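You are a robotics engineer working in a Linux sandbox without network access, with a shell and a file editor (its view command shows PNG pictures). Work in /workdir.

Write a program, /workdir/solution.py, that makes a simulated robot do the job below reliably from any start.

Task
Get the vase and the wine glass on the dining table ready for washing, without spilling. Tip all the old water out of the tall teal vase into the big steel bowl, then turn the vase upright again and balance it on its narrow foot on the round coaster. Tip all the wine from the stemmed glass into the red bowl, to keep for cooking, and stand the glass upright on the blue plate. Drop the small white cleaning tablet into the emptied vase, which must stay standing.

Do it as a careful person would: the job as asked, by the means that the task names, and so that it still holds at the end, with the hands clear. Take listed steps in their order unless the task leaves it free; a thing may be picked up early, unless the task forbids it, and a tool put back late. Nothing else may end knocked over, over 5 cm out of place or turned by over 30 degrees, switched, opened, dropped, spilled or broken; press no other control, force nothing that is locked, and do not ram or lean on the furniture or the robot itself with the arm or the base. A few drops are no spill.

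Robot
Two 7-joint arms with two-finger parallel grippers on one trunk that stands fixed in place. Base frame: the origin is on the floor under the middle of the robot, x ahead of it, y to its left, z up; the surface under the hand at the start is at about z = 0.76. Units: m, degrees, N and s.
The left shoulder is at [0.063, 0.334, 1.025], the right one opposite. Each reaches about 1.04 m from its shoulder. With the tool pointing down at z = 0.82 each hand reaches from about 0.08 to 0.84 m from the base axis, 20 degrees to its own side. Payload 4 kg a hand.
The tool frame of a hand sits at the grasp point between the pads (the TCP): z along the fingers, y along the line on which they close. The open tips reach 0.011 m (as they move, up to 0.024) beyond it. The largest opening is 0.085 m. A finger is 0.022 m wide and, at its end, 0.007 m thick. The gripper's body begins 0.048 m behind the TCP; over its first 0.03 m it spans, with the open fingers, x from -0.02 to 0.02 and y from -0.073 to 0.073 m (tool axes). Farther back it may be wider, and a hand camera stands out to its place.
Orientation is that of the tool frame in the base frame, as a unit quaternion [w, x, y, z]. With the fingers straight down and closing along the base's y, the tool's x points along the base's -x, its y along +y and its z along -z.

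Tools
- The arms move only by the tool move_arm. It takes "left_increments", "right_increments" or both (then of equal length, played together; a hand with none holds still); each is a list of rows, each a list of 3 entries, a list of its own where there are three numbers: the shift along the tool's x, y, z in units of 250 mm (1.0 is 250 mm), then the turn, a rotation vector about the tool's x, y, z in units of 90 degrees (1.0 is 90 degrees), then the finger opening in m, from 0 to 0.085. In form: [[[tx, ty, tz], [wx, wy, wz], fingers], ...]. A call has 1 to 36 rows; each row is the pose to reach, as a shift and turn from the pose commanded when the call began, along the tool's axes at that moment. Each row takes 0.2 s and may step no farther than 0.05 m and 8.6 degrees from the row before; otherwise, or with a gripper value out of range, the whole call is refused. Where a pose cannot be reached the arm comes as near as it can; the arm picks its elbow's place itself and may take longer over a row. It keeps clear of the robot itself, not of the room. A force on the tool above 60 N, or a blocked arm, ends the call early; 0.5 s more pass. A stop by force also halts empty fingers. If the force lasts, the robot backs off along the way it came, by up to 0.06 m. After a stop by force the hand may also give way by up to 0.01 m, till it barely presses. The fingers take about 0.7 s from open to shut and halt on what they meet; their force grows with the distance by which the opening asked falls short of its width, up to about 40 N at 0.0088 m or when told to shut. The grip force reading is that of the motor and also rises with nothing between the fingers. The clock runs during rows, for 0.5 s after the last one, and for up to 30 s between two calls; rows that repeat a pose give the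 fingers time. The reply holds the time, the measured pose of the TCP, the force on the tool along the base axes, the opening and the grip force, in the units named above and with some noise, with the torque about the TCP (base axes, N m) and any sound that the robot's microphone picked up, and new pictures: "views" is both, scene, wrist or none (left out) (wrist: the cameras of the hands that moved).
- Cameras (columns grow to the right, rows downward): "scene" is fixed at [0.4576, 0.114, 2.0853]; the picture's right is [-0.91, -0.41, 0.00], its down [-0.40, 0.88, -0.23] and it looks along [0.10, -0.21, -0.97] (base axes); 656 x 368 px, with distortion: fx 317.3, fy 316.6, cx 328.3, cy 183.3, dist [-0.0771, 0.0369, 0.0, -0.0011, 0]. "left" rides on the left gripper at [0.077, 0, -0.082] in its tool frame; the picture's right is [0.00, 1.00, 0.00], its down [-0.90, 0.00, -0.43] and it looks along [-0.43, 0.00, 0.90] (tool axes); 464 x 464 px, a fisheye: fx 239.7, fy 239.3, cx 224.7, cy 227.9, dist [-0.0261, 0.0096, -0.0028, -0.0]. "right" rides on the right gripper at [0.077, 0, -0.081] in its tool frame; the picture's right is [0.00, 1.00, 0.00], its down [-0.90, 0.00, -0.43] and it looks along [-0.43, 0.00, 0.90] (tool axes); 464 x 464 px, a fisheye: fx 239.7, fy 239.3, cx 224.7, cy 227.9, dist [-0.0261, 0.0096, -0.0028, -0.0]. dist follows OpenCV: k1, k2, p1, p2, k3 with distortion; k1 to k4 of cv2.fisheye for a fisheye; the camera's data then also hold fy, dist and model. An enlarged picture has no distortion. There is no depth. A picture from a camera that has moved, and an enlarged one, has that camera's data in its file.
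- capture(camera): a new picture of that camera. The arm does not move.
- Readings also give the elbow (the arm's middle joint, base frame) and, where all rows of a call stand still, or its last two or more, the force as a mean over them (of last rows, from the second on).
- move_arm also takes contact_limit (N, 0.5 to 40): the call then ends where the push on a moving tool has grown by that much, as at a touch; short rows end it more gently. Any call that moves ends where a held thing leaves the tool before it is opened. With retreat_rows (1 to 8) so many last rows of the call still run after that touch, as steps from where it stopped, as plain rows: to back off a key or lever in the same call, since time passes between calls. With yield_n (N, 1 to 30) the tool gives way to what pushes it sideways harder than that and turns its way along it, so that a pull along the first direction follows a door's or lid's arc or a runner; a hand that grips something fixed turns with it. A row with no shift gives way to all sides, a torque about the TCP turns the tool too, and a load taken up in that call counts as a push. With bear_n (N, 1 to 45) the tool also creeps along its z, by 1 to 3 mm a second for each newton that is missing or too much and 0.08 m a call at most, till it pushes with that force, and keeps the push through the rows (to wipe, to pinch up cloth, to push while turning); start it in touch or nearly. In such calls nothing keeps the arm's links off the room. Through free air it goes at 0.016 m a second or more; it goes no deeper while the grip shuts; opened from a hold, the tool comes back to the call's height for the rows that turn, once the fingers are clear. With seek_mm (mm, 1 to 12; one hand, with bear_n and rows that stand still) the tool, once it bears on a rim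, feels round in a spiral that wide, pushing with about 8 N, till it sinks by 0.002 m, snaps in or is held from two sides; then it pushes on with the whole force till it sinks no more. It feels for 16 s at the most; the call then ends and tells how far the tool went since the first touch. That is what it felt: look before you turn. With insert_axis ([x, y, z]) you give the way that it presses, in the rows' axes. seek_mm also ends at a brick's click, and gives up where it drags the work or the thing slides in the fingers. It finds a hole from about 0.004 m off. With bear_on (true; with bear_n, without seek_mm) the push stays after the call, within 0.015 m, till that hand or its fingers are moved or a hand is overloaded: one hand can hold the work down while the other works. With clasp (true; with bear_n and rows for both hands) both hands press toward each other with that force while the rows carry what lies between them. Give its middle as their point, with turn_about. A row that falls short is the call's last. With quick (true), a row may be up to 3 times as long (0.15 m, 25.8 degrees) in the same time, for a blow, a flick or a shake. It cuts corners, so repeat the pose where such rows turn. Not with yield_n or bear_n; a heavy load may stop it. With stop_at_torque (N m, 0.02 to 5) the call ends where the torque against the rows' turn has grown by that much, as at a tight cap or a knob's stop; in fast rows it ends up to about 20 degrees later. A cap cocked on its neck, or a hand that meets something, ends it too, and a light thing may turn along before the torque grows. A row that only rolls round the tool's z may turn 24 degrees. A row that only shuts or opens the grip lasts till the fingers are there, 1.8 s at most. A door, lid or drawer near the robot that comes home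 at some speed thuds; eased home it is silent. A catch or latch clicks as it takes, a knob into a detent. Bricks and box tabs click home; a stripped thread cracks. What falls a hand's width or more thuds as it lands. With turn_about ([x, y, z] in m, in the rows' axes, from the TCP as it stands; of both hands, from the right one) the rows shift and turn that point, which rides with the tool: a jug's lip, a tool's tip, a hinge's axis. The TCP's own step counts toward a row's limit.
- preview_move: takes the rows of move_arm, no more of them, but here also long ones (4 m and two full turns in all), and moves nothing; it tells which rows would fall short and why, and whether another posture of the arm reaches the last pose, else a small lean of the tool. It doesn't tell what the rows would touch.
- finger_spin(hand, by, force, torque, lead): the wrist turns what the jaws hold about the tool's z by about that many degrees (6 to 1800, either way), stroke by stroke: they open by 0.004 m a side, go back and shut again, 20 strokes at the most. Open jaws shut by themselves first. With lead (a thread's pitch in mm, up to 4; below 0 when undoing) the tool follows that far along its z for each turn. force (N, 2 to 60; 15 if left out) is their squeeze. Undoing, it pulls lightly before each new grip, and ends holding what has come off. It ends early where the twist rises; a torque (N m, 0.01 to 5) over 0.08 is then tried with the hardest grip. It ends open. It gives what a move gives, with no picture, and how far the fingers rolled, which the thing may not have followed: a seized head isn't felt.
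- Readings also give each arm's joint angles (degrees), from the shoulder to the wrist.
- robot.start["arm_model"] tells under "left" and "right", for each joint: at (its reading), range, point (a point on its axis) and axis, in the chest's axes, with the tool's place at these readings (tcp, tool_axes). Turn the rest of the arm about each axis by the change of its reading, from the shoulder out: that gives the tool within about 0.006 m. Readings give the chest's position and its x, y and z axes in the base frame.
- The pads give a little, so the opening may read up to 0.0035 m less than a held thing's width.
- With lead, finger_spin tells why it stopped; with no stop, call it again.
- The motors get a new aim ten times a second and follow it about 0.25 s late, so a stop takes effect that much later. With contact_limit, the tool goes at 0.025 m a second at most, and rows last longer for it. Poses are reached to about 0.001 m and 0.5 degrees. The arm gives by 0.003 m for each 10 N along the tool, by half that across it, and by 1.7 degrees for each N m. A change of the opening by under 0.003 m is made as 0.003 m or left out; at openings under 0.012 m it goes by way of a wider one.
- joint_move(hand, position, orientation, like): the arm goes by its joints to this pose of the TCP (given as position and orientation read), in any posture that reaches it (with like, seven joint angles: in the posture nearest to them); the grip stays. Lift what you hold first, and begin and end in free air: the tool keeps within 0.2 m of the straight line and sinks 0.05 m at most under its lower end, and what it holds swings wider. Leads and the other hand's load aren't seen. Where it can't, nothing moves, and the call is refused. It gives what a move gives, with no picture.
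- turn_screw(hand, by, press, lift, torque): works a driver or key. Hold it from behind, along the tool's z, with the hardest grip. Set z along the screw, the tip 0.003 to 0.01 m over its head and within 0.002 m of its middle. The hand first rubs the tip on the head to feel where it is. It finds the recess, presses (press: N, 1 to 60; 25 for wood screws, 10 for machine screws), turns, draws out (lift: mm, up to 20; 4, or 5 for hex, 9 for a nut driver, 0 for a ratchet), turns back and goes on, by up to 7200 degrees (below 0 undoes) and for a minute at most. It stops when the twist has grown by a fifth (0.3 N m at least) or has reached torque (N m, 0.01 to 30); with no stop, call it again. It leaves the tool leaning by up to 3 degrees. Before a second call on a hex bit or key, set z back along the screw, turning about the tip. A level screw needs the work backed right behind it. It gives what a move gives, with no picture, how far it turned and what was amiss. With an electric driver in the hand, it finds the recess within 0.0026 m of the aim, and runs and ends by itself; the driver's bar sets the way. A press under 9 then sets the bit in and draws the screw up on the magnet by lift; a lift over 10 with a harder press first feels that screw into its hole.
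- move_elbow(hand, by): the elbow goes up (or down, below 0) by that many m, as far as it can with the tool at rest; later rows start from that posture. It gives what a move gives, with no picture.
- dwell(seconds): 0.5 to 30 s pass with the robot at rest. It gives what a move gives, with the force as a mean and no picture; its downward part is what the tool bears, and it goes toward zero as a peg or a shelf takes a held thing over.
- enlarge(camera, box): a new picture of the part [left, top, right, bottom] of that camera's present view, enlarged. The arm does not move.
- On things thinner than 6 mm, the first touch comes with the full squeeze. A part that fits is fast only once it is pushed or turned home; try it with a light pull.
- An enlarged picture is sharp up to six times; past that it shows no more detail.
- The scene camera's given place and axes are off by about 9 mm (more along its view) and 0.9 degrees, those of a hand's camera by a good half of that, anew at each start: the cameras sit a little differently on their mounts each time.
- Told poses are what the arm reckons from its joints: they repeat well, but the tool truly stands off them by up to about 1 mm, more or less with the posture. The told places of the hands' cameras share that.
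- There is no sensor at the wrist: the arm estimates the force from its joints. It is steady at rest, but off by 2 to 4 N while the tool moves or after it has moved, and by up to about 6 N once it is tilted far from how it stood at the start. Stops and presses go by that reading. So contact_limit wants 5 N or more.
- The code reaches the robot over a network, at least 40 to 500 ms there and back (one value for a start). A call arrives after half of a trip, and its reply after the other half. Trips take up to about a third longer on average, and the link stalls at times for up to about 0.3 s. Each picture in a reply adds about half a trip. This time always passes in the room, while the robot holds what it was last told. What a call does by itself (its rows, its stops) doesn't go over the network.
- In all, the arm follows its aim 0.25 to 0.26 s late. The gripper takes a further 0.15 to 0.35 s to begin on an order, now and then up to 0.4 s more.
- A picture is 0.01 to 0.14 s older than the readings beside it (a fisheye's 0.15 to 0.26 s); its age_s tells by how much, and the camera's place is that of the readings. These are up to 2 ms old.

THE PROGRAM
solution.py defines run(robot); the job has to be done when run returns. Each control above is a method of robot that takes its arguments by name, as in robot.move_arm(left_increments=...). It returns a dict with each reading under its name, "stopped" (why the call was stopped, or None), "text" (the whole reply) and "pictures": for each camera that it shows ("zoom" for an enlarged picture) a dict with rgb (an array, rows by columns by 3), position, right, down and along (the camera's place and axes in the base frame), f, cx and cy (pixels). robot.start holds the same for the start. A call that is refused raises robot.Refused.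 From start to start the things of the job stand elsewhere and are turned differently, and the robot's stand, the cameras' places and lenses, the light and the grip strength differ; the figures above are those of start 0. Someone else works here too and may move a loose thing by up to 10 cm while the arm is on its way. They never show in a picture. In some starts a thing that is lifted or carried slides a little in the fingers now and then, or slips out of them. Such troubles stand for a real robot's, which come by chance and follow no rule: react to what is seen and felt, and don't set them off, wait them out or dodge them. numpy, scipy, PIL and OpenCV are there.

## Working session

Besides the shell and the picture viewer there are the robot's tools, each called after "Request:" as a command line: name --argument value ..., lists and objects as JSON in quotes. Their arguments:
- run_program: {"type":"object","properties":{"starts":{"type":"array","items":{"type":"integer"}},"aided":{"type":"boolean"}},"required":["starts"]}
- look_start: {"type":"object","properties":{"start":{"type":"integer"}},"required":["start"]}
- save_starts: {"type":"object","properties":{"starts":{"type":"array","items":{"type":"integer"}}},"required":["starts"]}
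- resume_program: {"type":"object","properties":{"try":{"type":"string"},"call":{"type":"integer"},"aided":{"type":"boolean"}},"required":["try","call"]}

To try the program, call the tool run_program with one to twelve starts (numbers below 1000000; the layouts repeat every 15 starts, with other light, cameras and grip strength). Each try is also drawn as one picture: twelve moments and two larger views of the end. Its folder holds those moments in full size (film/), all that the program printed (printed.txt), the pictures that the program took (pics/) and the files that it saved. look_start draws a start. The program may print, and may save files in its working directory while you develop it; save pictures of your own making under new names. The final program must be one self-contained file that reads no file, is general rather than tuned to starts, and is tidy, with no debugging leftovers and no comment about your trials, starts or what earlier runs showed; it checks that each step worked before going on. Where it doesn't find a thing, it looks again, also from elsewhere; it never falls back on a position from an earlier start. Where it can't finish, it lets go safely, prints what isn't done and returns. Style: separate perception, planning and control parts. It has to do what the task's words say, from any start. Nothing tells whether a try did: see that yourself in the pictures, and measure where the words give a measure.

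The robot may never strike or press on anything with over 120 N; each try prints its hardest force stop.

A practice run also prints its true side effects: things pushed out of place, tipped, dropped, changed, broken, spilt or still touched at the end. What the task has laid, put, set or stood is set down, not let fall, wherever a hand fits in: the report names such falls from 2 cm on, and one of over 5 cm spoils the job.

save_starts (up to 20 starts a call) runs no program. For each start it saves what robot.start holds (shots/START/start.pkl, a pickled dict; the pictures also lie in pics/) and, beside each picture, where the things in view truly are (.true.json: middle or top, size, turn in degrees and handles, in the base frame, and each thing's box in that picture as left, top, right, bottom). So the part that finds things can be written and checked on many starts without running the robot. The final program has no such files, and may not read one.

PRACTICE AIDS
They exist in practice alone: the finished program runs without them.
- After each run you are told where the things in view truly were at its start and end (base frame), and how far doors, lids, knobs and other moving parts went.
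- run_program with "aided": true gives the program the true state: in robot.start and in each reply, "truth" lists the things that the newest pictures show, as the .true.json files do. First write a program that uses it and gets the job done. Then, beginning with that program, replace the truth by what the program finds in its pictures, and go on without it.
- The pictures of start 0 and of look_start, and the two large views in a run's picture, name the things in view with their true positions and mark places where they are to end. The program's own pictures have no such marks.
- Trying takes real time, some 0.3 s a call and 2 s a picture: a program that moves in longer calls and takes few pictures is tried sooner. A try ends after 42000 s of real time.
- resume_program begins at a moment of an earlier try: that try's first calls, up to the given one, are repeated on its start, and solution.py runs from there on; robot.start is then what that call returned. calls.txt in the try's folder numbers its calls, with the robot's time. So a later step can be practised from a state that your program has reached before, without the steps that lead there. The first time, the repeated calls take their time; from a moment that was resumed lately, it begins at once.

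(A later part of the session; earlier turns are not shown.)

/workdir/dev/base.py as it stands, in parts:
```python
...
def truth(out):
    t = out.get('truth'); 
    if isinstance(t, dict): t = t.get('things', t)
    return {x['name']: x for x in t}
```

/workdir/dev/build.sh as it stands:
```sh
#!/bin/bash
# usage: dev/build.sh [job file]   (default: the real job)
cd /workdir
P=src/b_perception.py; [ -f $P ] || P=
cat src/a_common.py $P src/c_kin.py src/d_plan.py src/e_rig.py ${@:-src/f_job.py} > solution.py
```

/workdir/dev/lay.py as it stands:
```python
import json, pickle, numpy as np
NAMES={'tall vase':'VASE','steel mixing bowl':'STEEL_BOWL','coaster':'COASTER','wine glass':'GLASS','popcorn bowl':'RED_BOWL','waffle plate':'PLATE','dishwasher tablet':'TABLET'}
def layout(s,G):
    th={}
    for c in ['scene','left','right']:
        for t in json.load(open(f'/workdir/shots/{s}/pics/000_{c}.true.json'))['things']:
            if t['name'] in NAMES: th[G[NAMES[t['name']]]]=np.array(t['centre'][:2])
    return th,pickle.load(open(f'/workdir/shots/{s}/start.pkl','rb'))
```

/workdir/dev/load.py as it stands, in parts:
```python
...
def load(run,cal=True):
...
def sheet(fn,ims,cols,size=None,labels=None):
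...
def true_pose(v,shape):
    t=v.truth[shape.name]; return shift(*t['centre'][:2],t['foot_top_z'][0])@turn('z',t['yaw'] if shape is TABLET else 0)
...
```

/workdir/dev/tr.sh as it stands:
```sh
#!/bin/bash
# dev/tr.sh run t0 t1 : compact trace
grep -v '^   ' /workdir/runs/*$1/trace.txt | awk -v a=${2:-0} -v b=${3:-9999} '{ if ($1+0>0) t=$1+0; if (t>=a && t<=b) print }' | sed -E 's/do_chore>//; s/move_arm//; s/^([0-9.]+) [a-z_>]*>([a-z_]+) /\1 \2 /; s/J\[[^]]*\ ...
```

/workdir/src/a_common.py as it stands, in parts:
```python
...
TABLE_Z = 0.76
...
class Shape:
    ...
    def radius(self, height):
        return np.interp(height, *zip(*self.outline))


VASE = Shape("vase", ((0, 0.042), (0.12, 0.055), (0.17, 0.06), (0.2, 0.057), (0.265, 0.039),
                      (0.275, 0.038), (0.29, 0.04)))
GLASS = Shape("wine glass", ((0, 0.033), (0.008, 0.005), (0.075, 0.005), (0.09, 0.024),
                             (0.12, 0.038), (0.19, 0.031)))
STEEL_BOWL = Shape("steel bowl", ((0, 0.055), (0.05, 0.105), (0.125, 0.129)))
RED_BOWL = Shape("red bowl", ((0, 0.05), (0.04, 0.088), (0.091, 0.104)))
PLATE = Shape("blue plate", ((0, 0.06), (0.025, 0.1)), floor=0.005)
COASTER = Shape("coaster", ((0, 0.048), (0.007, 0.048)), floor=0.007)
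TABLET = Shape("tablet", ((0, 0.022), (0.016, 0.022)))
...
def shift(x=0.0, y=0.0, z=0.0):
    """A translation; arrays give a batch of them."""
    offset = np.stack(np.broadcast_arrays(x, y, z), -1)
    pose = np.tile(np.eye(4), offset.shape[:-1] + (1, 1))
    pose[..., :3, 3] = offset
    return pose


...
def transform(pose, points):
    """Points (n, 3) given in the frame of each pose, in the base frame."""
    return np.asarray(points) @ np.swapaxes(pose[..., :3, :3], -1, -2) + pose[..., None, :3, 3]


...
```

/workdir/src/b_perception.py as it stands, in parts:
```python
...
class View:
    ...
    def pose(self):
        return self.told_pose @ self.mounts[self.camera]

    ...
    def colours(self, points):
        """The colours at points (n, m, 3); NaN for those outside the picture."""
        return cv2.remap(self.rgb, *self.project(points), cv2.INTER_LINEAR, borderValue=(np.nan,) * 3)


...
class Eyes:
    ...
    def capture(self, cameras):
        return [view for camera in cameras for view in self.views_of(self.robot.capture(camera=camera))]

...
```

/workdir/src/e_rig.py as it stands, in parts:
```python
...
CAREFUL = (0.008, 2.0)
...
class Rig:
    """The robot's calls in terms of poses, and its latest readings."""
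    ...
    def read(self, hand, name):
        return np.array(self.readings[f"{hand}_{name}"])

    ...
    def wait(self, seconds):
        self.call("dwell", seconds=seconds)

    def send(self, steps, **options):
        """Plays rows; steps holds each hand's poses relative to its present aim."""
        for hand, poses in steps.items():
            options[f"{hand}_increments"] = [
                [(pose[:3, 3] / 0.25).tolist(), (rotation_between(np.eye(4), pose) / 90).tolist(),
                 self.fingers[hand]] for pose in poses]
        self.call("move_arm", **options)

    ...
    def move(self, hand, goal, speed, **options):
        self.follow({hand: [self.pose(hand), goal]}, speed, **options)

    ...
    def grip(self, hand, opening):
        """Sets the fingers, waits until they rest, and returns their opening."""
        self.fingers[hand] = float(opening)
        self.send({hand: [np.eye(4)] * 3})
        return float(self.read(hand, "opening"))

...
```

```bash
cd /workdir && cat runs/016_start5/printed.txt; sed -n 90,112p runs/015_start5/calls.txt | cut -c1-220; dev/tr.sh 015_start5 160 240 | head -60
```

```text
0 220.4 [ 0.403 -0.309  0.881] tilt 0 [0.403, -0.308, 0.855] [0.76, 0.95] op 0.0745 21.8 F [-1.  -0.9 -0.4]
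0 221.3 [ 0.402 -0.309  0.887] tilt 0 [0.402, -0.308, 0.861] [0.766, 0.957] op 0.0745 22.2 F [ 0.6 -0.3 -3.5]
1 222.1 [ 0.402 -0.309  0.895] tilt 0 [0.402, -0.308, 0.869] [0.774, 0.964] op 0.0745 21.9 F [ 1.2 -1.  -2. ]
2 223.0 [ 0.403 -0.309  0.901] tilt 0 [0.403, -0.308, 0.876] [0.781, 0.971] op 0.0745 22.4 F [ 1.3 -2.2 -4.5]
3 223.8 [ 0.403 -0.309  0.909] tilt 0 [0.403, -0.308, 0.883] [0.788, 0.978] op 0.0745 22.2 F [-0.9  2.  -3.1]
4 224.7 [ 0.402 -0.31   0.916] tilt 0 [0.402, -0.309, 0.89] [0.795, 0.985] op 0.0745 22.0 F [-0.6  2.  -3.5]
5 225.5 [ 0.402 -0.309  0.922] tilt 0 [0.402, -0.308, 0.897] [0.801, 0.992] op 0.0745 22.4 F [-0.2  0.2 -3.7]
6 226.3 [ 0.402 -0.309  0.93 ] tilt 3 [0.395, -0.313, 0.857] [0.76, 0.953] op 0.0748 0.4 F [-0.8 -0.3 -2.1]
stopped in row 1 (right hand): the held thing left the tool; the commanded pose is now the measured one
7 226.9 [ 0.402 -0.309  0.931] tilt 4 [0.397, -0.313, 0.857] [0.759, 0.954] op 0.0679 0.1 F [-0.3  0.4 -3.1]
8 227.9 [ 0.402 -0.309  0.938] tilt 3 [0.396, -0.313, 0.857] [0.759, 0.954] op 0.0679 0.3 F [-0.6 -0.9 -4.2]
9 228.8 [ 0.402 -0.309  0.945] tilt 3 [0.395, -0.313, 0.856] [0.759, 0.953] op 0.0679 0.1 F [-0.4  0.6 -2.5]
10 229.6 [ 0.402 -0.309  0.952] tilt 2 [0.395, -0.313, 0.856] [0.76, 0.953] op 0.0679 0.2 F [-0.1  0.4 -3.6]
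11 230.4 [ 0.402 -0.309  0.959] tilt 2 [0.394, -0.313, 0.856] [0.76, 0.952] op 0.0679 0.5 F [ 0.2  1.8 -2.1]
90 194.7 s capture
91 194.9 s capture
92 195.1 s capture
93 199.5 s move_arm
94 201.3 s joint_move
95 203.6 s move_arm
96 203.7 s capture
97 204.0 s capture
98 209.8 s move_arm
99 209.9 s capture
100 212.4 s move_arm
101 212.5 s capture
102 215.6 s move_arm
103 215.8 s capture
104 217.3 s move_arm
105 219.7 s move_arm
106 221.5 s move_arm
107 221.7 s capture
108 221.9 s capture
109 222.1 s capture
110 224.3 s move_arm
111 225.6 s move_arm
112 227.2 s move_arm
160.9 tip_out left [ 0.481 -0.123 0.917] op 0.0 29.0 F[ 1.5 -2.5 -4 ] right [ 0.423 -0.11 1.13 ] op 0.078 38.1 F[ 1.5 0.1 -10.5] twist 0.56 | tilt 1 in hand [-130 -2 -4.]
163.3 empty left [ 0.524 -0.052 0.9 ] op 0.0 29.1 F[ 0 -1.2 -3.9] twist 0.49 | tilt 1 in hand [-131 -2 -3.]
166.4 travel left [ 0.524 -0.052 1.18 ] op 0.0 29.1 F[ 0.4 -3.3 -5.7] twist 0.48 | tilt 1 in hand [-131 -2 -3.]
175.4 travel joint_move left [0.42 0.41 1.29] op 0.0 28.9 F[ 1.3 -0.3 0.4] twist 0.46 | tilt 1 in hand [-131 -2 -3.]
177.6 park left [0.421 0.41 1.29 ] op 0.0847 0.0 F[ 1.3 -0.3 0.3] twist 0.48 | tilt 1 in hand [-131 -2 -3.]
181.1 carry right [ 0.498 -0.186 1.101] op 0.078 37.9 F[ 0 -1.5 -7.4] twist 0.50 | tilt 1 in hand [-131 -2 -4.]
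182.6 carry right [ 0.497 -0.186 1.101] op 0.078 38.0 F[ 0.4 -0.5 -10.1] twist 0.49 | tilt 1 in hand [-130 -2 -4.]
185.5 set_down right [ 0.498 -0.186 1.066] op 0.078 37.4 F[ 0.8 -0.7 -9.1] twist 0.34 | tilt 1 in hand [-131 -2 -4.]
 !! stopped in row 16 (right hand): the force on the tool changed by as much as was asked
189.4 set_down right [ 0.497 -0.185 1.044] op 0.078 38.5 F[-0.4 2.6 -5.5] twist 0.27 | tilt 1 in hand [-131 -3 -4.]
191.5 let_go right [ 0.497 -0.185 1.044] op 0.0853 0.0 F[-2.3 2.6 -1.2]
194.5 let_go right [ 0.485 -0.25 1.043] op 0.0853 0.1 F[ 1.2 1.6 -0.5]
199.5 travel right [ 0.486 -0.249 1.181] op 0.0853 0.0 F[ 0.8 0.4 -1.9]
201.3 travel joint_move right [ 0.39 -0.394 1.171] op 0.0853 0.1 F[1 0.6 0.4]
203.6 travel right [ 0.381 -0.389 1.02 ] op 0.0853 0.0 F[-1.4 0.7 1.3]
209.8 close_in right [ 0.38 -0.388 0.902] op 0.0853 0.0 F[1.3 1.1 1.6]
212.4 close_in right [ 0.389 -0.356 0.892] op 0.0853 0.2 F[-0.4 -0.2 -1.1]
215.6 close_in right [ 0.402 -0.309 0.882] op 0.0853 0.0 F[-1.1 0.1 -0.8]
217.3 close_in right [ 0.402 -0.309 0.881] op 0.0853 0.0 F[-1.5 1.9 0.3]
219.7 pick_up right [ 0.402 -0.309 0.881] op 0.0745 22.2 F[-1.6 1.8 0.1]
221.5 pick_up right [ 0.402 -0.309 0.9 ] op 0.0745 21.9 F[ 0.8 -0.3 -4.1] twist 0.13 | tilt 0 in hand [-25 -0 6.]
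 !! stopped in row 7 (right hand): the held thing left the tool
224.3 carry right [ 0.402 -0.309 0.998] op 0.0684 0.2 F[1.2 1.9 0.3] twist 0.43 | tilt 1 in hand [-139 -23 33.]
225.6 recover left [0.42 0.41 1.29] op 0.0847 0.0 F[1.8 0 0.3] twist 0.49 | tilt 1 in hand [-138 -26 31.]
227.2 recover right [ 0.402 -0.309 0.998] op 0.0853 0.1 F[0.2 2.2 0.5] twist 0.50 | tilt 1 in hand [-137 -24 34.]
229.7 travel right [ 0.401 -0.309 1.18 ] op 0.0853 0.0 F[-0.3 -0.3 -3.4]
TRUTH MOVED wine glass [0.378, -0.301, 0.856] -> [0.383, -0.306, 0.856] tilt 2 at 233.6
233.6 travel joint_move right [ 0.42 -0.49 1.291] op 0.0853 0.0 F[-1.9 1 0.5]
TRUTH MOVED wine glass [0.383, -0.306, 0.856] -> [0.377, -0.302, 0.856] tilt 2 at 233.6
TRUTH MOVED wine glass [0.377, -0.302, 0.856] -> [0.381, -0.309, 0.856] tilt 2 at 240.7
```

```bash
cd /workdir && python3 - <<'E'
exec(open('dev/load.py').read())
vs,calls,eyes=load('015_start2')
for t in vs[0].truth.values(): print(t)
ims=[];lab=[]
for v in vs: ims.append(v.rgb); lab.append(f'{v.index} {v.camera} {v.readings["time"]:.0f}')
print(len(vs))
sheet('/workdir/dev/s1.png',ims,9,220,lab)
E
```

```text
{'name': 'tall vase', 'centre': [0.511, 0.016, 0.905], 'size': [0.119, 0.122, 0.29], 'yaw': -171.0, 'tilt': 0, 'foot_top_z': [0.76, 1.05]}
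{'name': 'steel mixing bowl', 'centre': [0.728, -0.167, 0.822], 'size': [0.26, 0.256, 0.125], 'yaw': 87.0, 'tilt': 0, 'foot_top_z': [0.76, 0.885]}
{'name': 'coaster', 'centre': [0.322, -0.136, 0.763], 'size': [0.096, 0.096, 0.007], 'yaw': -170.0, 'tilt': 0, 'foot_top_z': [0.76, 0.767]}
{'name': 'wine glass', 'centre': [0.399, -0.348, 0.855], 'size': [0.078, 0.074, 0.19], 'yaw': 64.0, 'tilt': 0, 'foot_top_z': [0.76, 0.95]}
{'name': 'popcorn bowl', 'centre': [0.71, -0.566, 0.806], 'size': [0.21, 0.205, 0.091], 'yaw': 4.0, 'tilt': 0, 'foot_top_z': [0.76, 0.851]}
{'name': 'waffle plate', 'centre': [0.388, -0.516, 0.773], 'size': [0.2, 0.2, 0.025], 'yaw': -3.0, 'tilt': 0, 'foot_top_z': [0.76, 0.785]}
{'name': 'dishwasher tablet', 'centre': [0.671, 0.058, 0.768], 'size': [0.036, 0.026, 0.016], 'yaw': -128.0, 'tilt': 0, 'foot_top_z': [0.76, 0.776]}
66
```

View /workdir/dev/s1.png

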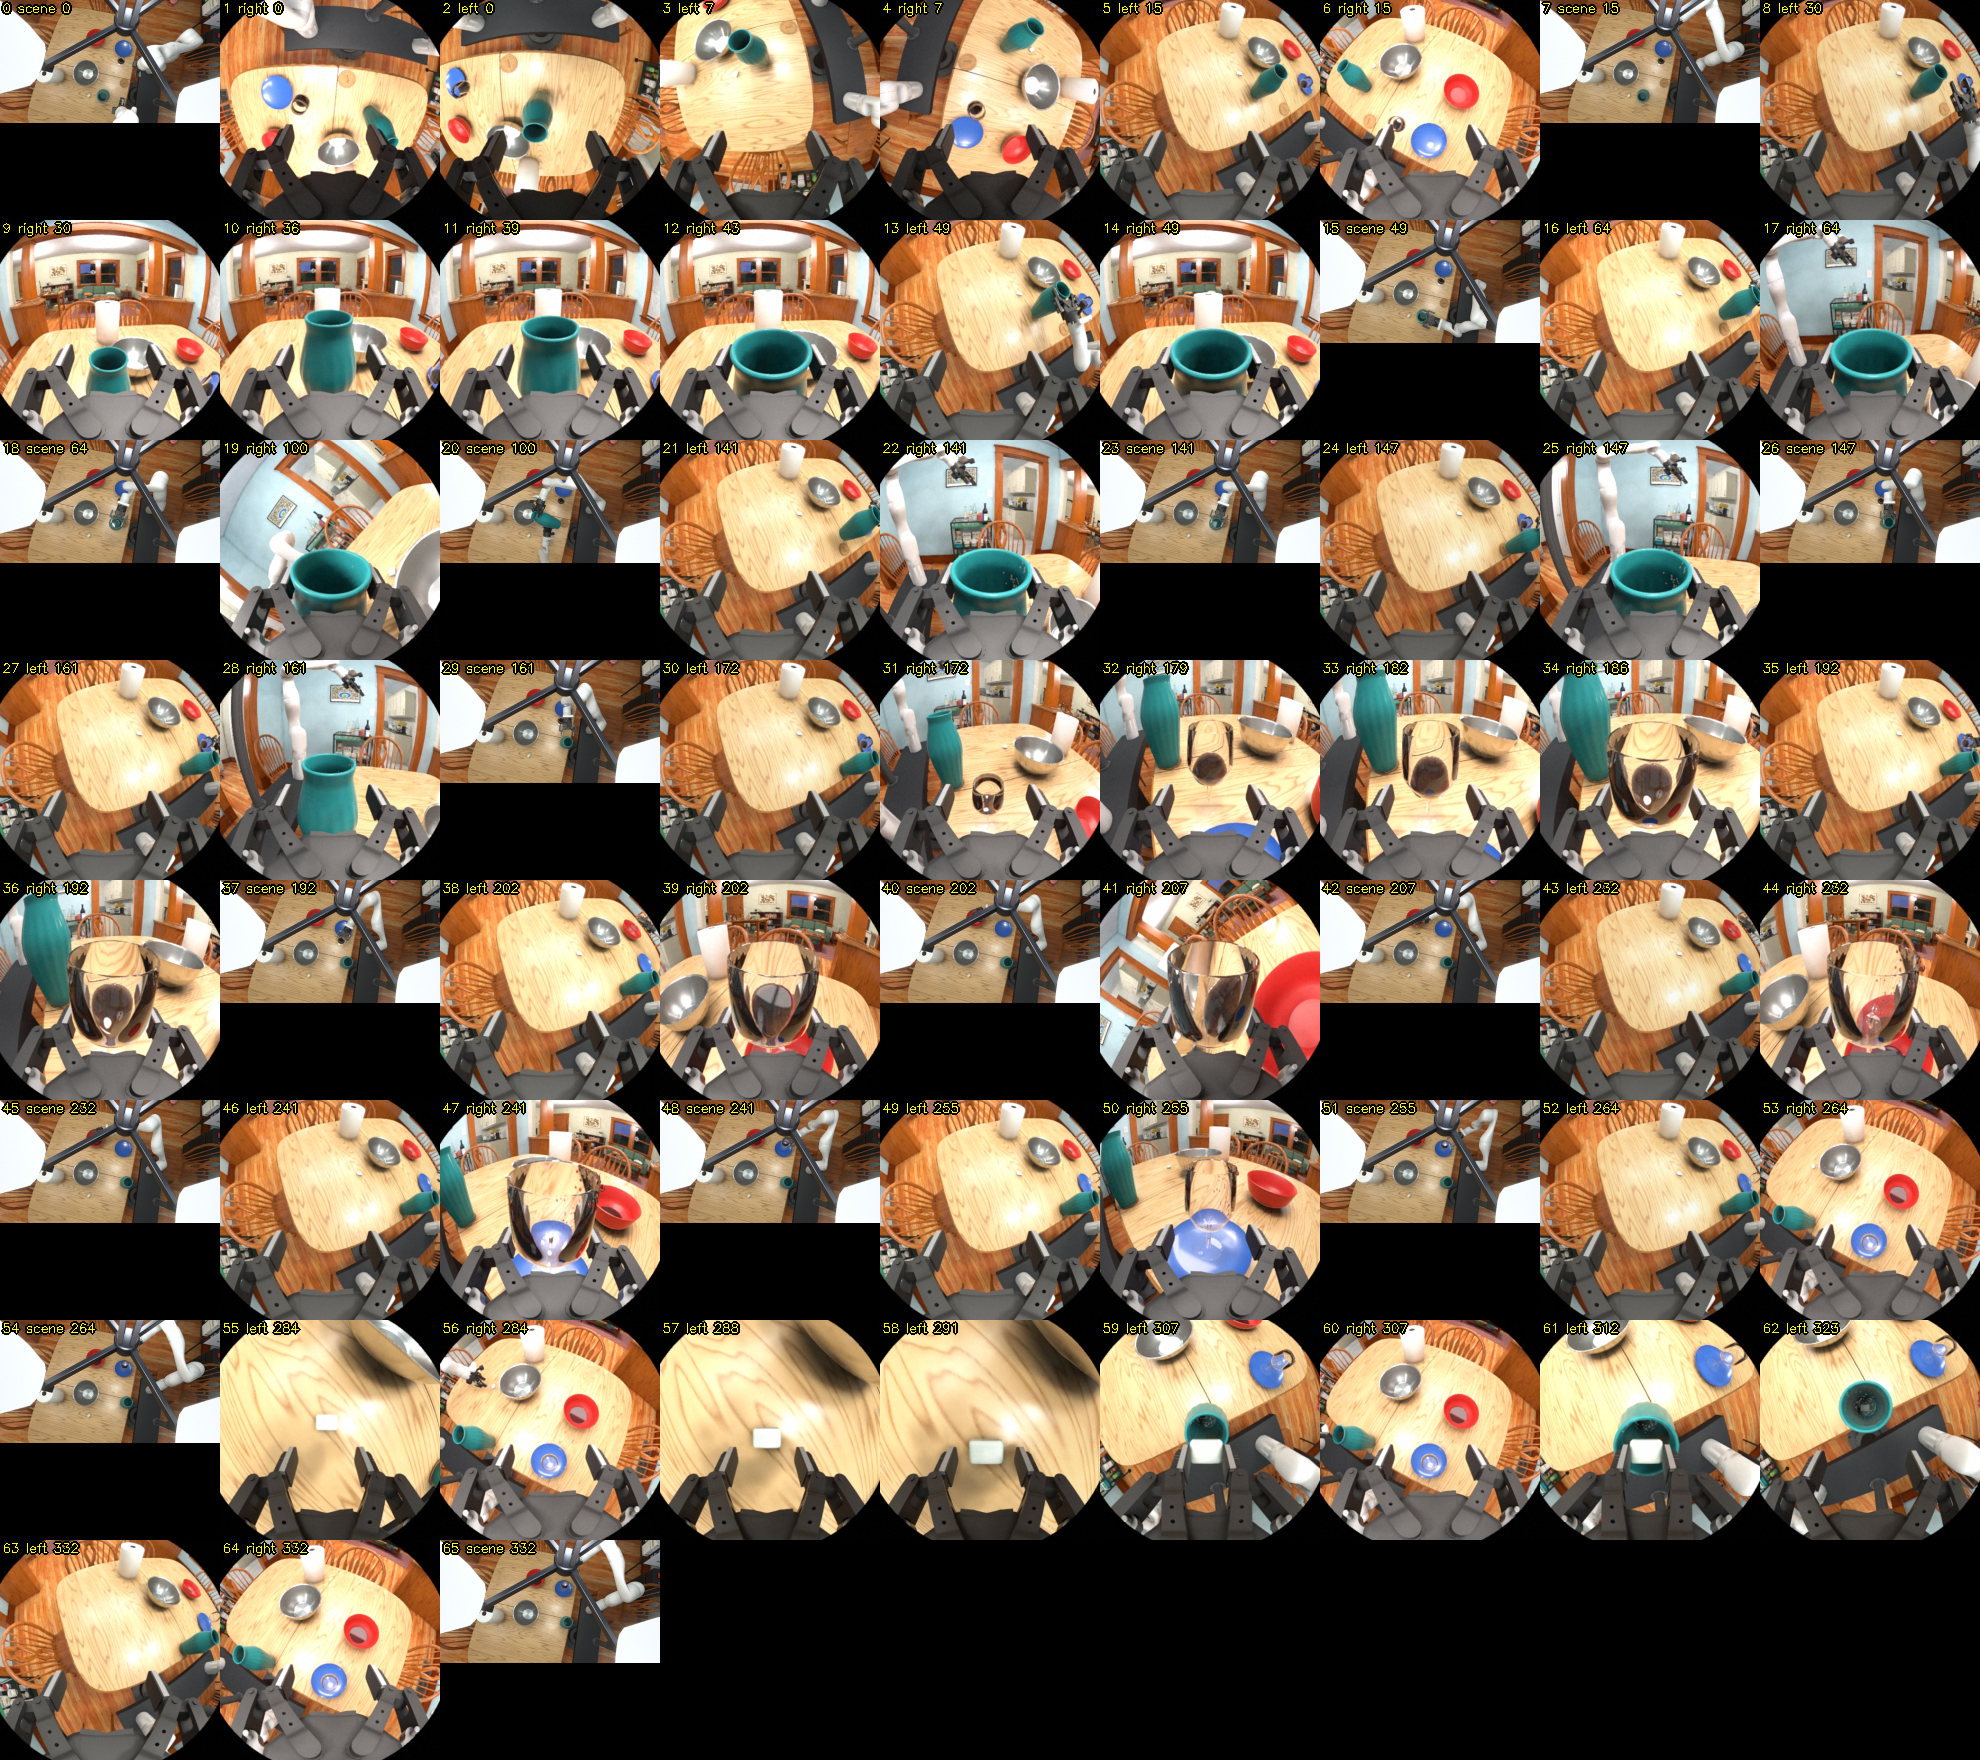

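```bash
cd /workdir && cat > dev/overlay.py <<'E'
exec(open('/workdir/dev/load.py').read())
def crop(v,shape,pose,size=400,pad=1.25):
    """undistorted virtual pinhole crop looking at the thing; returns image and projector"""
    eye=v.pose[:3,3]; c=(pose@shift(z=shape.height/2))[:3,3]; f=c-eye; d=np.linalg.norm(f); f/=d
    r=np.cross(f,pose[:3,2]); r/=np.linalg.norm(r); dn=np.cross(f,r)
    R=pad*max(shape.widest,shape.height/2*abs(dn@pose[:3,2])+shape.widest*abs(f@pose[:3,2]))
    a=np.linspace(-R,R,size)
    im=v.colours(c+a[None,:,None]*r+a[:,None,None]*dn)
    def proj(p):
        q=p-eye; s=d/(q@f); return np.stack([(q@r*s+R),(q@dn*s+R)],-1)/(2*R)*(size-1)
    return np.ascontiguousarray(np.nan_to_num(im).clip(0,255).astype(np.uint8)),proj
def draw(v,shape,pose,size=400,pad=1.25,col=(0,255,0),im=None,proj=None):
    if im is None: im,proj=crop(v,shape,pose,size,pad)
    m=np.zeros(im.shape[:2],np.uint8); a=np.linspace(0,2*np.pi,60)
    if shape is TABLET:
        P=proj(transform(pose,[(x*.018,y*.013,z) for z in(0,.016) for x,y in((1,1),(1,-1),(-1,-1),(-1,1))])).astype(np.int32)
        cv2.polylines(im,[cv2.convexHull(P)],True,col,1); return im
    for h in np.linspace(0,shape.height,200):
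        P=proj(transform(pose,np.column_stack([shape.radius(h)*np.cos(a),shape.radius(h)*np.sin(a),0*a+h])))
        cv2.fillPoly(m,[P.round().astype(np.int32)],1)
    for c in cv2.findContours(m,cv2.RETR_EXTERNAL,cv2.CHAIN_APPROX_NONE)[0]:
        for p in c[::4,0]: im[p[1],p[0]]=col
    for p in P.round().astype(int): cv2.circle(im,tuple(int(x) for x in p),0,col,-1)
    return im
E
python3 - <<'E'
exec(open('dev/overlay.py').read())
ims=[];lab=[]
for run,idx in (('015_start2',(31,32,33,50)),):
    vs,calls,eyes=load(run)
    for i in idx:
        ims.append(draw(vs[i],GLASS,true_pose(vs[i],GLASS),480,1.5)); lab.append(f'{run} {i}')
    for i in (5,10,31,32):
        ims.append(draw(vs[i],VASE,true_pose(vs[i],VASE),480,1.5)); lab.append(f'{run} {i}')
    for i,s in ((31,STEEL_BOWL),(50,RED_BOWL),(50,PLATE),(1,COASTER)):
        ims.append(draw(vs[i],s,true_pose(vs[i],s),480,1.3)); lab.append(f'{run} {i}')
sheet('dev/s1.png',ims,4,None,lab)
E
```

```text
(no output)
```

View /workdir/dev/s1.png

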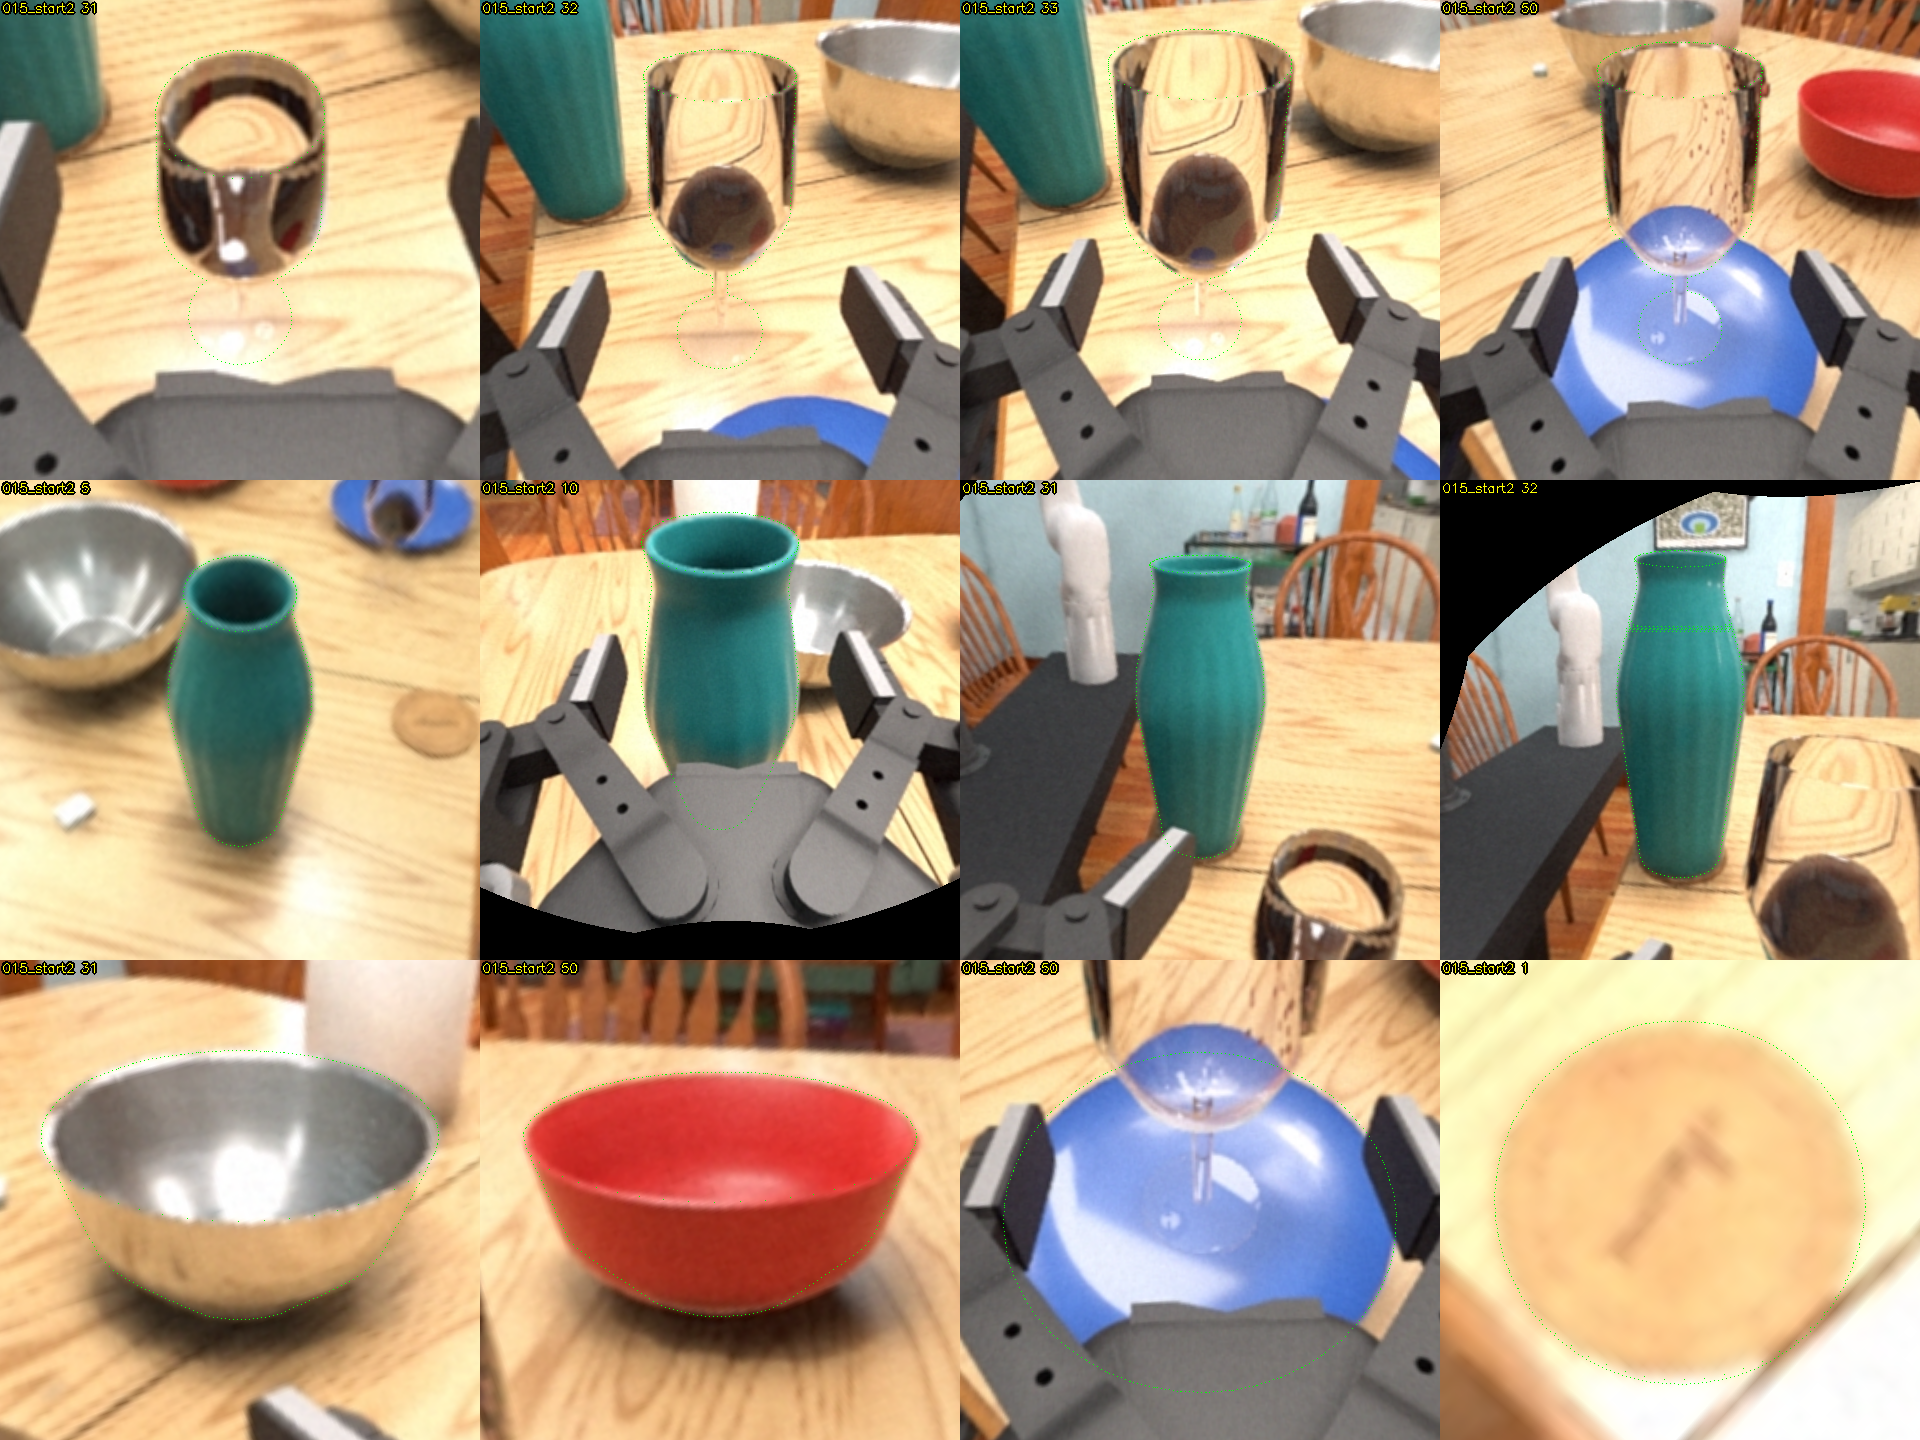

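```bash
cd /workdir && cat > dev/e9.py <<'E'

H,W,DEPTH=0.064,0.0,-0.004
def run(robot):
    np.set_printoptions(precision=3,suppress=True,linewidth=200)
    rig=Rig(robot); h='right'
    def tr(): return [t for t in rig.readings['truth'] if t['name']=='wine glass'][0]
    def sh(tag):
        t=tr(); T=rig.pose(h)
        print(tag,rig.readings['time'],T[:3,3],'tilt',t['tilt'],t['centre'],t['foot_top_z'],'op',rig.read(h,'opening'),rig.read(h,'grasp_force'),'F',rig.read(h,'force'),np.round(T[:3,:3].T@(t['centre']-T[:3,3])*1000))
    sh(0)
    T=rig.pose(h); T[:3,3]=(*tr()['centre'][:2],TABLE_Z+H); T=T@shift(z=DEPTH)
    rig.move(h,T@shift(z=-.08),CAREFUL); rig.move(h,T,CAREFUL); robot.capture(camera=h)
    rig.grip(h,W); sh('grip'); robot.capture(camera=h)
    for i in range(14):
        try: rig.send({h:[np.linalg.inv(rig.pose(h))@shift(z=.009)@rig.pose(h)]})
        except Failed as e: print(e)
        sh(i)
    robot.capture(camera=h)
    for i in range(4): rig.wait(1); sh('w')
E
dev/build.sh dev/e9.py
```

```text
(no output)
```

Request:
resume_program --try "015_start5" --call 98 --aided true

```text
start 5: the program ran to its end; ended at 238 s after 24 calls; force stops 0; side effects: wine glass tipped; wine glass is still touched; picture: runs/017_start5/film.png
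truly, at the start (base frame, m): tall vase middle [0.657, 0.128, 0.905], turned -87.0 degrees; steel mixing bowl middle [0.733, -0.167, 0.822], turned 88.0 degrees; coaster middle [0.497, -0.188, 0.763], turned -9.0 degrees; wine glass middle [0.402, -0.309, 0.855], turned 78.0 degrees; popcorn bowl middle [0.691, -0.55, 0.806], turned -26.0 degrees; waffle plate middle [0.41, -0.486, 0.773], turned -171.0 degrees; dishwasher tablet middle [0.526, 0.098, 0.768], turned 61.0 degrees
truly, at the end (base frame, m): tall vase middle [0.491, -0.189, 0.912], turned -19.0 degrees; steel mixing bowl middle [0.733, -0.167, 0.822], turned 88.0 degrees; coaster middle [0.497, -0.189, 0.763], turned -9.0 degrees; wine glass middle [0.405, -0.302, 0.971], turned 85.0 degrees; popcorn bowl middle [0.691, -0.55, 0.806], turned -26.0 degrees; waffle plate middle [0.41, -0.486, 0.773], turned -171.0 degrees; dishwasher tablet middle [0.526, 0.098, 0.768], turned 61.0 degrees
0 210.5 [ 0.38  -0.389  0.902] tilt 0 [0.402, -0.309, 0.855] [0.76, 0.95] op 0.0853 0.1 F [0.9 1.2 1.4] [-26.   0.  91.]
grip 219.5 [ 0.402 -0.312  0.826] tilt 0 [0.403, -0.309, 0.855] [0.76, 0.95] op 0.0084 37.9 F [-0.9  0.6  0.5] [29.  0. -4.]
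0 220.6 [ 0.401 -0.312  0.834] tilt 0 [0.402, -0.308, 0.863] [0.768, 0.959] op 0.0084 37.8 F [-0.8 -0.1 -3.5] [29. -0. -3.]
1 221.4 [ 0.401 -0.312  0.843] tilt 0 [0.402, -0.308, 0.873] [0.778, 0.968] op 0.0084 38.0 F [ 1.2 -0.4 -4.9] [30. -0. -3.]
2 222.2 [ 0.401 -0.312  0.852] tilt 0 [0.402, -0.308, 0.882] [0.787, 0.977] op 0.0084 37.1 F [-0.5 -1.2 -3.1] [30. -0. -3.]
3 223.1 [ 0.402 -0.312  0.861] tilt 0 [0.402, -0.308, 0.891] [0.796, 0.986] op 0.0084 37.9 F [ 1.9 -0.1 -4.6] [30. -1. -3.]
4 223.9 [ 0.401 -0.312  0.87 ] tilt 0 [0.403, -0.308, 0.9] [0.805, 0.995] op 0.0084 37.6 F [-0.7  2.4 -2.6] [30.  1. -3.]
5 224.8 [ 0.402 -0.312  0.879] tilt 37 [0.405, -0.302, 0.9] [0.799, 1.001] op 0.0084 6.3 F [-1.4  3.6 -3.1] [23.  1.  5.]
6 225.6 [ 0.402 -0.312  0.888] tilt 41 [0.405, -0.301, 0.908] [0.809, 1.007] op 0.0084 38.1 F [ 0.1 -1.7 -3.8] [22.  0.  6.]
7 226.4 [ 0.401 -0.313  0.897] tilt 41 [0.404, -0.302, 0.918] [0.819, 1.017] op 0.0084 37.9 F [-0.6 -0.5 -3.1] [23.  0.  6.]
8 227.3 [ 0.401 -0.313  0.906] tilt 41 [0.404, -0.302, 0.927] [0.828, 1.025] op 0.0084 38.0 F [ 1.3 -0.8 -5.8] [23. -0.  6.]
9 228.1 [ 0.401 -0.313  0.915] tilt 41 [0.405, -0.302, 0.935] [0.836, 1.034] op 0.0084 37.5 F [ 0.6 -0.2 -3.6] [22.  1.  6.]
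10 229.0 [ 0.401 -0.312  0.924] tilt 41 [0.404, -0.301, 0.945] [0.846, 1.044] op 0.0084 38.2 F [ 2.4 -0.7 -1.7] [23.  0.  6.]
11 229.8 [ 0.401 -0.312  0.933] tilt 41 [0.405, -0.301, 0.953] [0.854, 1.052] op 0.0084 38.3 F [-0.3 -1.8 -3.3] [22.  1.  7.]
12 230.7 [ 0.402 -0.312  0.942] tilt 41 [0.405, -0.301, 0.963] [0.864, 1.062] op 0.0084 37.7 F [ 0.4 -0.6 -2.7] [23.  0.  6.]
13 231.5 [ 0.402 -0.312  0.95 ] tilt 42 [0.405, -0.302, 0.971] [0.871, 1.071] op 0.0084 38.0 F [ 0.   0.1 -3.7] [23.  0.  5.]
w 233.4 [ 0.402 -0.312  0.95 ] tilt 41 [0.405, -0.302, 0.971] [0.871, 1.071] op 0.0084 37.8 F [-0.1  0.1 -3.5] [23.  0.  5.]
w 235.0 [ 0.402 -0.312  0.95 ] tilt 41 [0.405, -0.302, 0.971] [0.871, 1.071] op 0.0084 38.1 F [ 0.   0.  -3.5] [23.  0.  5.]
w 236.7 [ 0.402 -0.312  0.95 ] tilt 41 [0.405, -0.302, 0.971] [0.871, 1.071] op 0.0084 37.9 F [-0.1  0.1 -3.5] [23.  0.  5.]
w 238.3 [ 0.402 -0.312  0.95 ] tilt 41 [0.405, -0.302, 0.971] [0.871, 1.071] op 0.0084 37.8 F [ 0.   0.1 -3.5] [23.  0.  5.]
```

```bash
cd /workdir && sed -i 's/^H,W,DEPTH=.*/H,W,DEPTH=0.097,0.055,0.0/' dev/e9.py && dev/build.sh dev/e9.py
```

```text
(no output)
```

Request:
resume_program --try "015_start5" --call 98 --aided true

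```text
start 5: the program ran to its end; ended at 238 s after 24 calls; force stops 0; side effects: wine glass is still touched; picture: runs/018_start5/film.png
truly, at the start (base frame, m): tall vase middle [0.657, 0.128, 0.905], turned -87.0 degrees; steel mixing bowl middle [0.733, -0.167, 0.822], turned 88.0 degrees; coaster middle [0.497, -0.188, 0.763], turned -9.0 degrees; wine glass middle [0.402, -0.309, 0.855], turned 78.0 degrees; popcorn bowl middle [0.691, -0.55, 0.806], turned -26.0 degrees; waffle plate middle [0.41, -0.486, 0.773], turned -171.0 degrees; dishwasher tablet middle [0.526, 0.098, 0.768], turned 61.0 degrees
truly, at the end (base frame, m): tall vase middle [0.491, -0.189, 0.912], turned -19.0 degrees; steel mixing bowl middle [0.733, -0.167, 0.822], turned 88.0 degrees; coaster middle [0.497, -0.189, 0.763], turned -9.0 degrees; wine glass middle [0.402, -0.309, 0.98], turned 78.0 degrees; popcorn bowl middle [0.691, -0.55, 0.806], turned -26.0 degrees; waffle plate middle [0.41, -0.486, 0.773], turned -171.0 degrees; dishwasher tablet middle [0.526, 0.098, 0.768], turned 61.0 degrees
0 210.5 [ 0.38  -0.389  0.902] tilt 0 [0.402, -0.309, 0.855] [0.76, 0.95] op 0.0853 0.1 F [0.9 1.2 1.4] [-26.   0.  91.]
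grip 218.7 [ 0.402 -0.309  0.857] tilt 0 [0.402, -0.309, 0.855] [0.76, 0.95] op 0.0603 22.3 F [-1.1  0.2 -1.6] [-2.  0.  0.]
0 219.7 [ 0.402 -0.308  0.865] tilt 0 [0.401, -0.308, 0.863] [0.768, 0.958] op 0.0603 22.3 F [ 1.8 -0.5 -3.6] [-2. -1.  1.]
1 220.6 [ 0.402 -0.309  0.875] tilt 0 [0.402, -0.308, 0.873] [0.778, 0.968] op 0.0603 22.2 F [-0.6 -0.7 -3.7] [-1. -0.  1.]
2 221.4 [ 0.402 -0.309  0.883] tilt 0 [0.402, -0.308, 0.881] [0.786, 0.976] op 0.0603 22.0 F [ 1.4 -0.5 -4.1] [-2. -0.  1.]
3 222.2 [ 0.402 -0.309  0.892] tilt 0 [0.402, -0.309, 0.89] [0.795, 0.986] op 0.0603 22.4 F [ 0.1 -1.2 -2.8] [-2.  0.  0.]
4 223.1 [ 0.402 -0.309  0.901] tilt 0 [0.402, -0.309, 0.9] [0.804, 0.995] op 0.0603 22.7 F [ 1.7  0.1 -5.1] [-1. -0.  0.]
5 223.9 [ 0.402 -0.309  0.911] tilt 0 [0.402, -0.309, 0.909] [0.813, 1.004] op 0.0603 21.8 F [-0.6  1.7 -3.2] [-2. -0.  0.]
6 224.8 [ 0.402 -0.308  0.919] tilt 0 [0.402, -0.308, 0.918] [0.823, 1.013] op 0.0603 22.8 F [-1.2  2.2 -3.3] [-1.  0.  1.]
7 225.6 [ 0.402 -0.308  0.928] tilt 0 [0.402, -0.308, 0.926] [0.831, 1.021] op 0.0603 21.9 F [ 0.5 -1.7 -3.6] [-2. -0.  1.]
8 226.4 [ 0.403 -0.309  0.938] tilt 0 [0.402, -0.308, 0.936] [0.84, 1.031] op 0.0603 21.8 F [-0.5 -0.9 -3.5] [-2. -1.  1.]
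9 227.3 [ 0.403 -0.309  0.947] tilt 0 [0.402, -0.308, 0.944] [0.849, 1.039] op 0.0603 21.9 F [ 0.7 -0.9 -5.2] [-2. -1.  1.]
10 228.1 [ 0.403 -0.308  0.955] tilt 0 [0.402, -0.308, 0.953] [0.858, 1.048] op 0.0603 21.5 F [ 0.3  0.  -3.4] [-2. -1.  1.]
11 229.0 [ 0.403 -0.308  0.965] tilt 0 [0.402, -0.308, 0.963] [0.868, 1.058] op 0.0603 21.6 F [ 1.6  0.1 -2.3] [-2. -1.  1.]
12 229.8 [ 0.403 -0.309  0.973] tilt 0 [0.403, -0.308, 0.971] [0.876, 1.066] op 0.0603 22.2 F [-0.1 -1.7 -2.8] [-2.  0.  1.]
13 230.7 [ 0.402 -0.309  0.982] tilt 0 [0.402, -0.309, 0.98] [0.885, 1.075] op 0.0603 22.5 F [ 0.5 -0.3 -2.6] [-2.  0.  1.]
w 232.5 [ 0.402 -0.309  0.982] tilt 0 [0.402, -0.309, 0.98] [0.885, 1.075] op 0.0603 22.0 F [ 0.5 -0.3 -2.6] [-2. -0.  1.]
w 234.2 [ 0.402 -0.309  0.982] tilt 0 [0.402, -0.309, 0.98] [0.885, 1.075] op 0.0603 21.9 F [ 0.5 -0.4 -2.6] [-2. -0.  1.]
w 235.8 [ 0.402 -0.309  0.982] tilt 0 [0.402, -0.309, 0.98] [0.885, 1.075] op 0.0603 21.8 F [ 0.6 -0.4 -2.6] [-2. -0.  1.]
w 237.4 [ 0.402 -0.309  0.982] tilt 0 [0.402, -0.309, 0.98] [0.885, 1.075] op 0.0603 21.5 F [ 0.6 -0.4 -2.6] [-2. -0.  1.]
```

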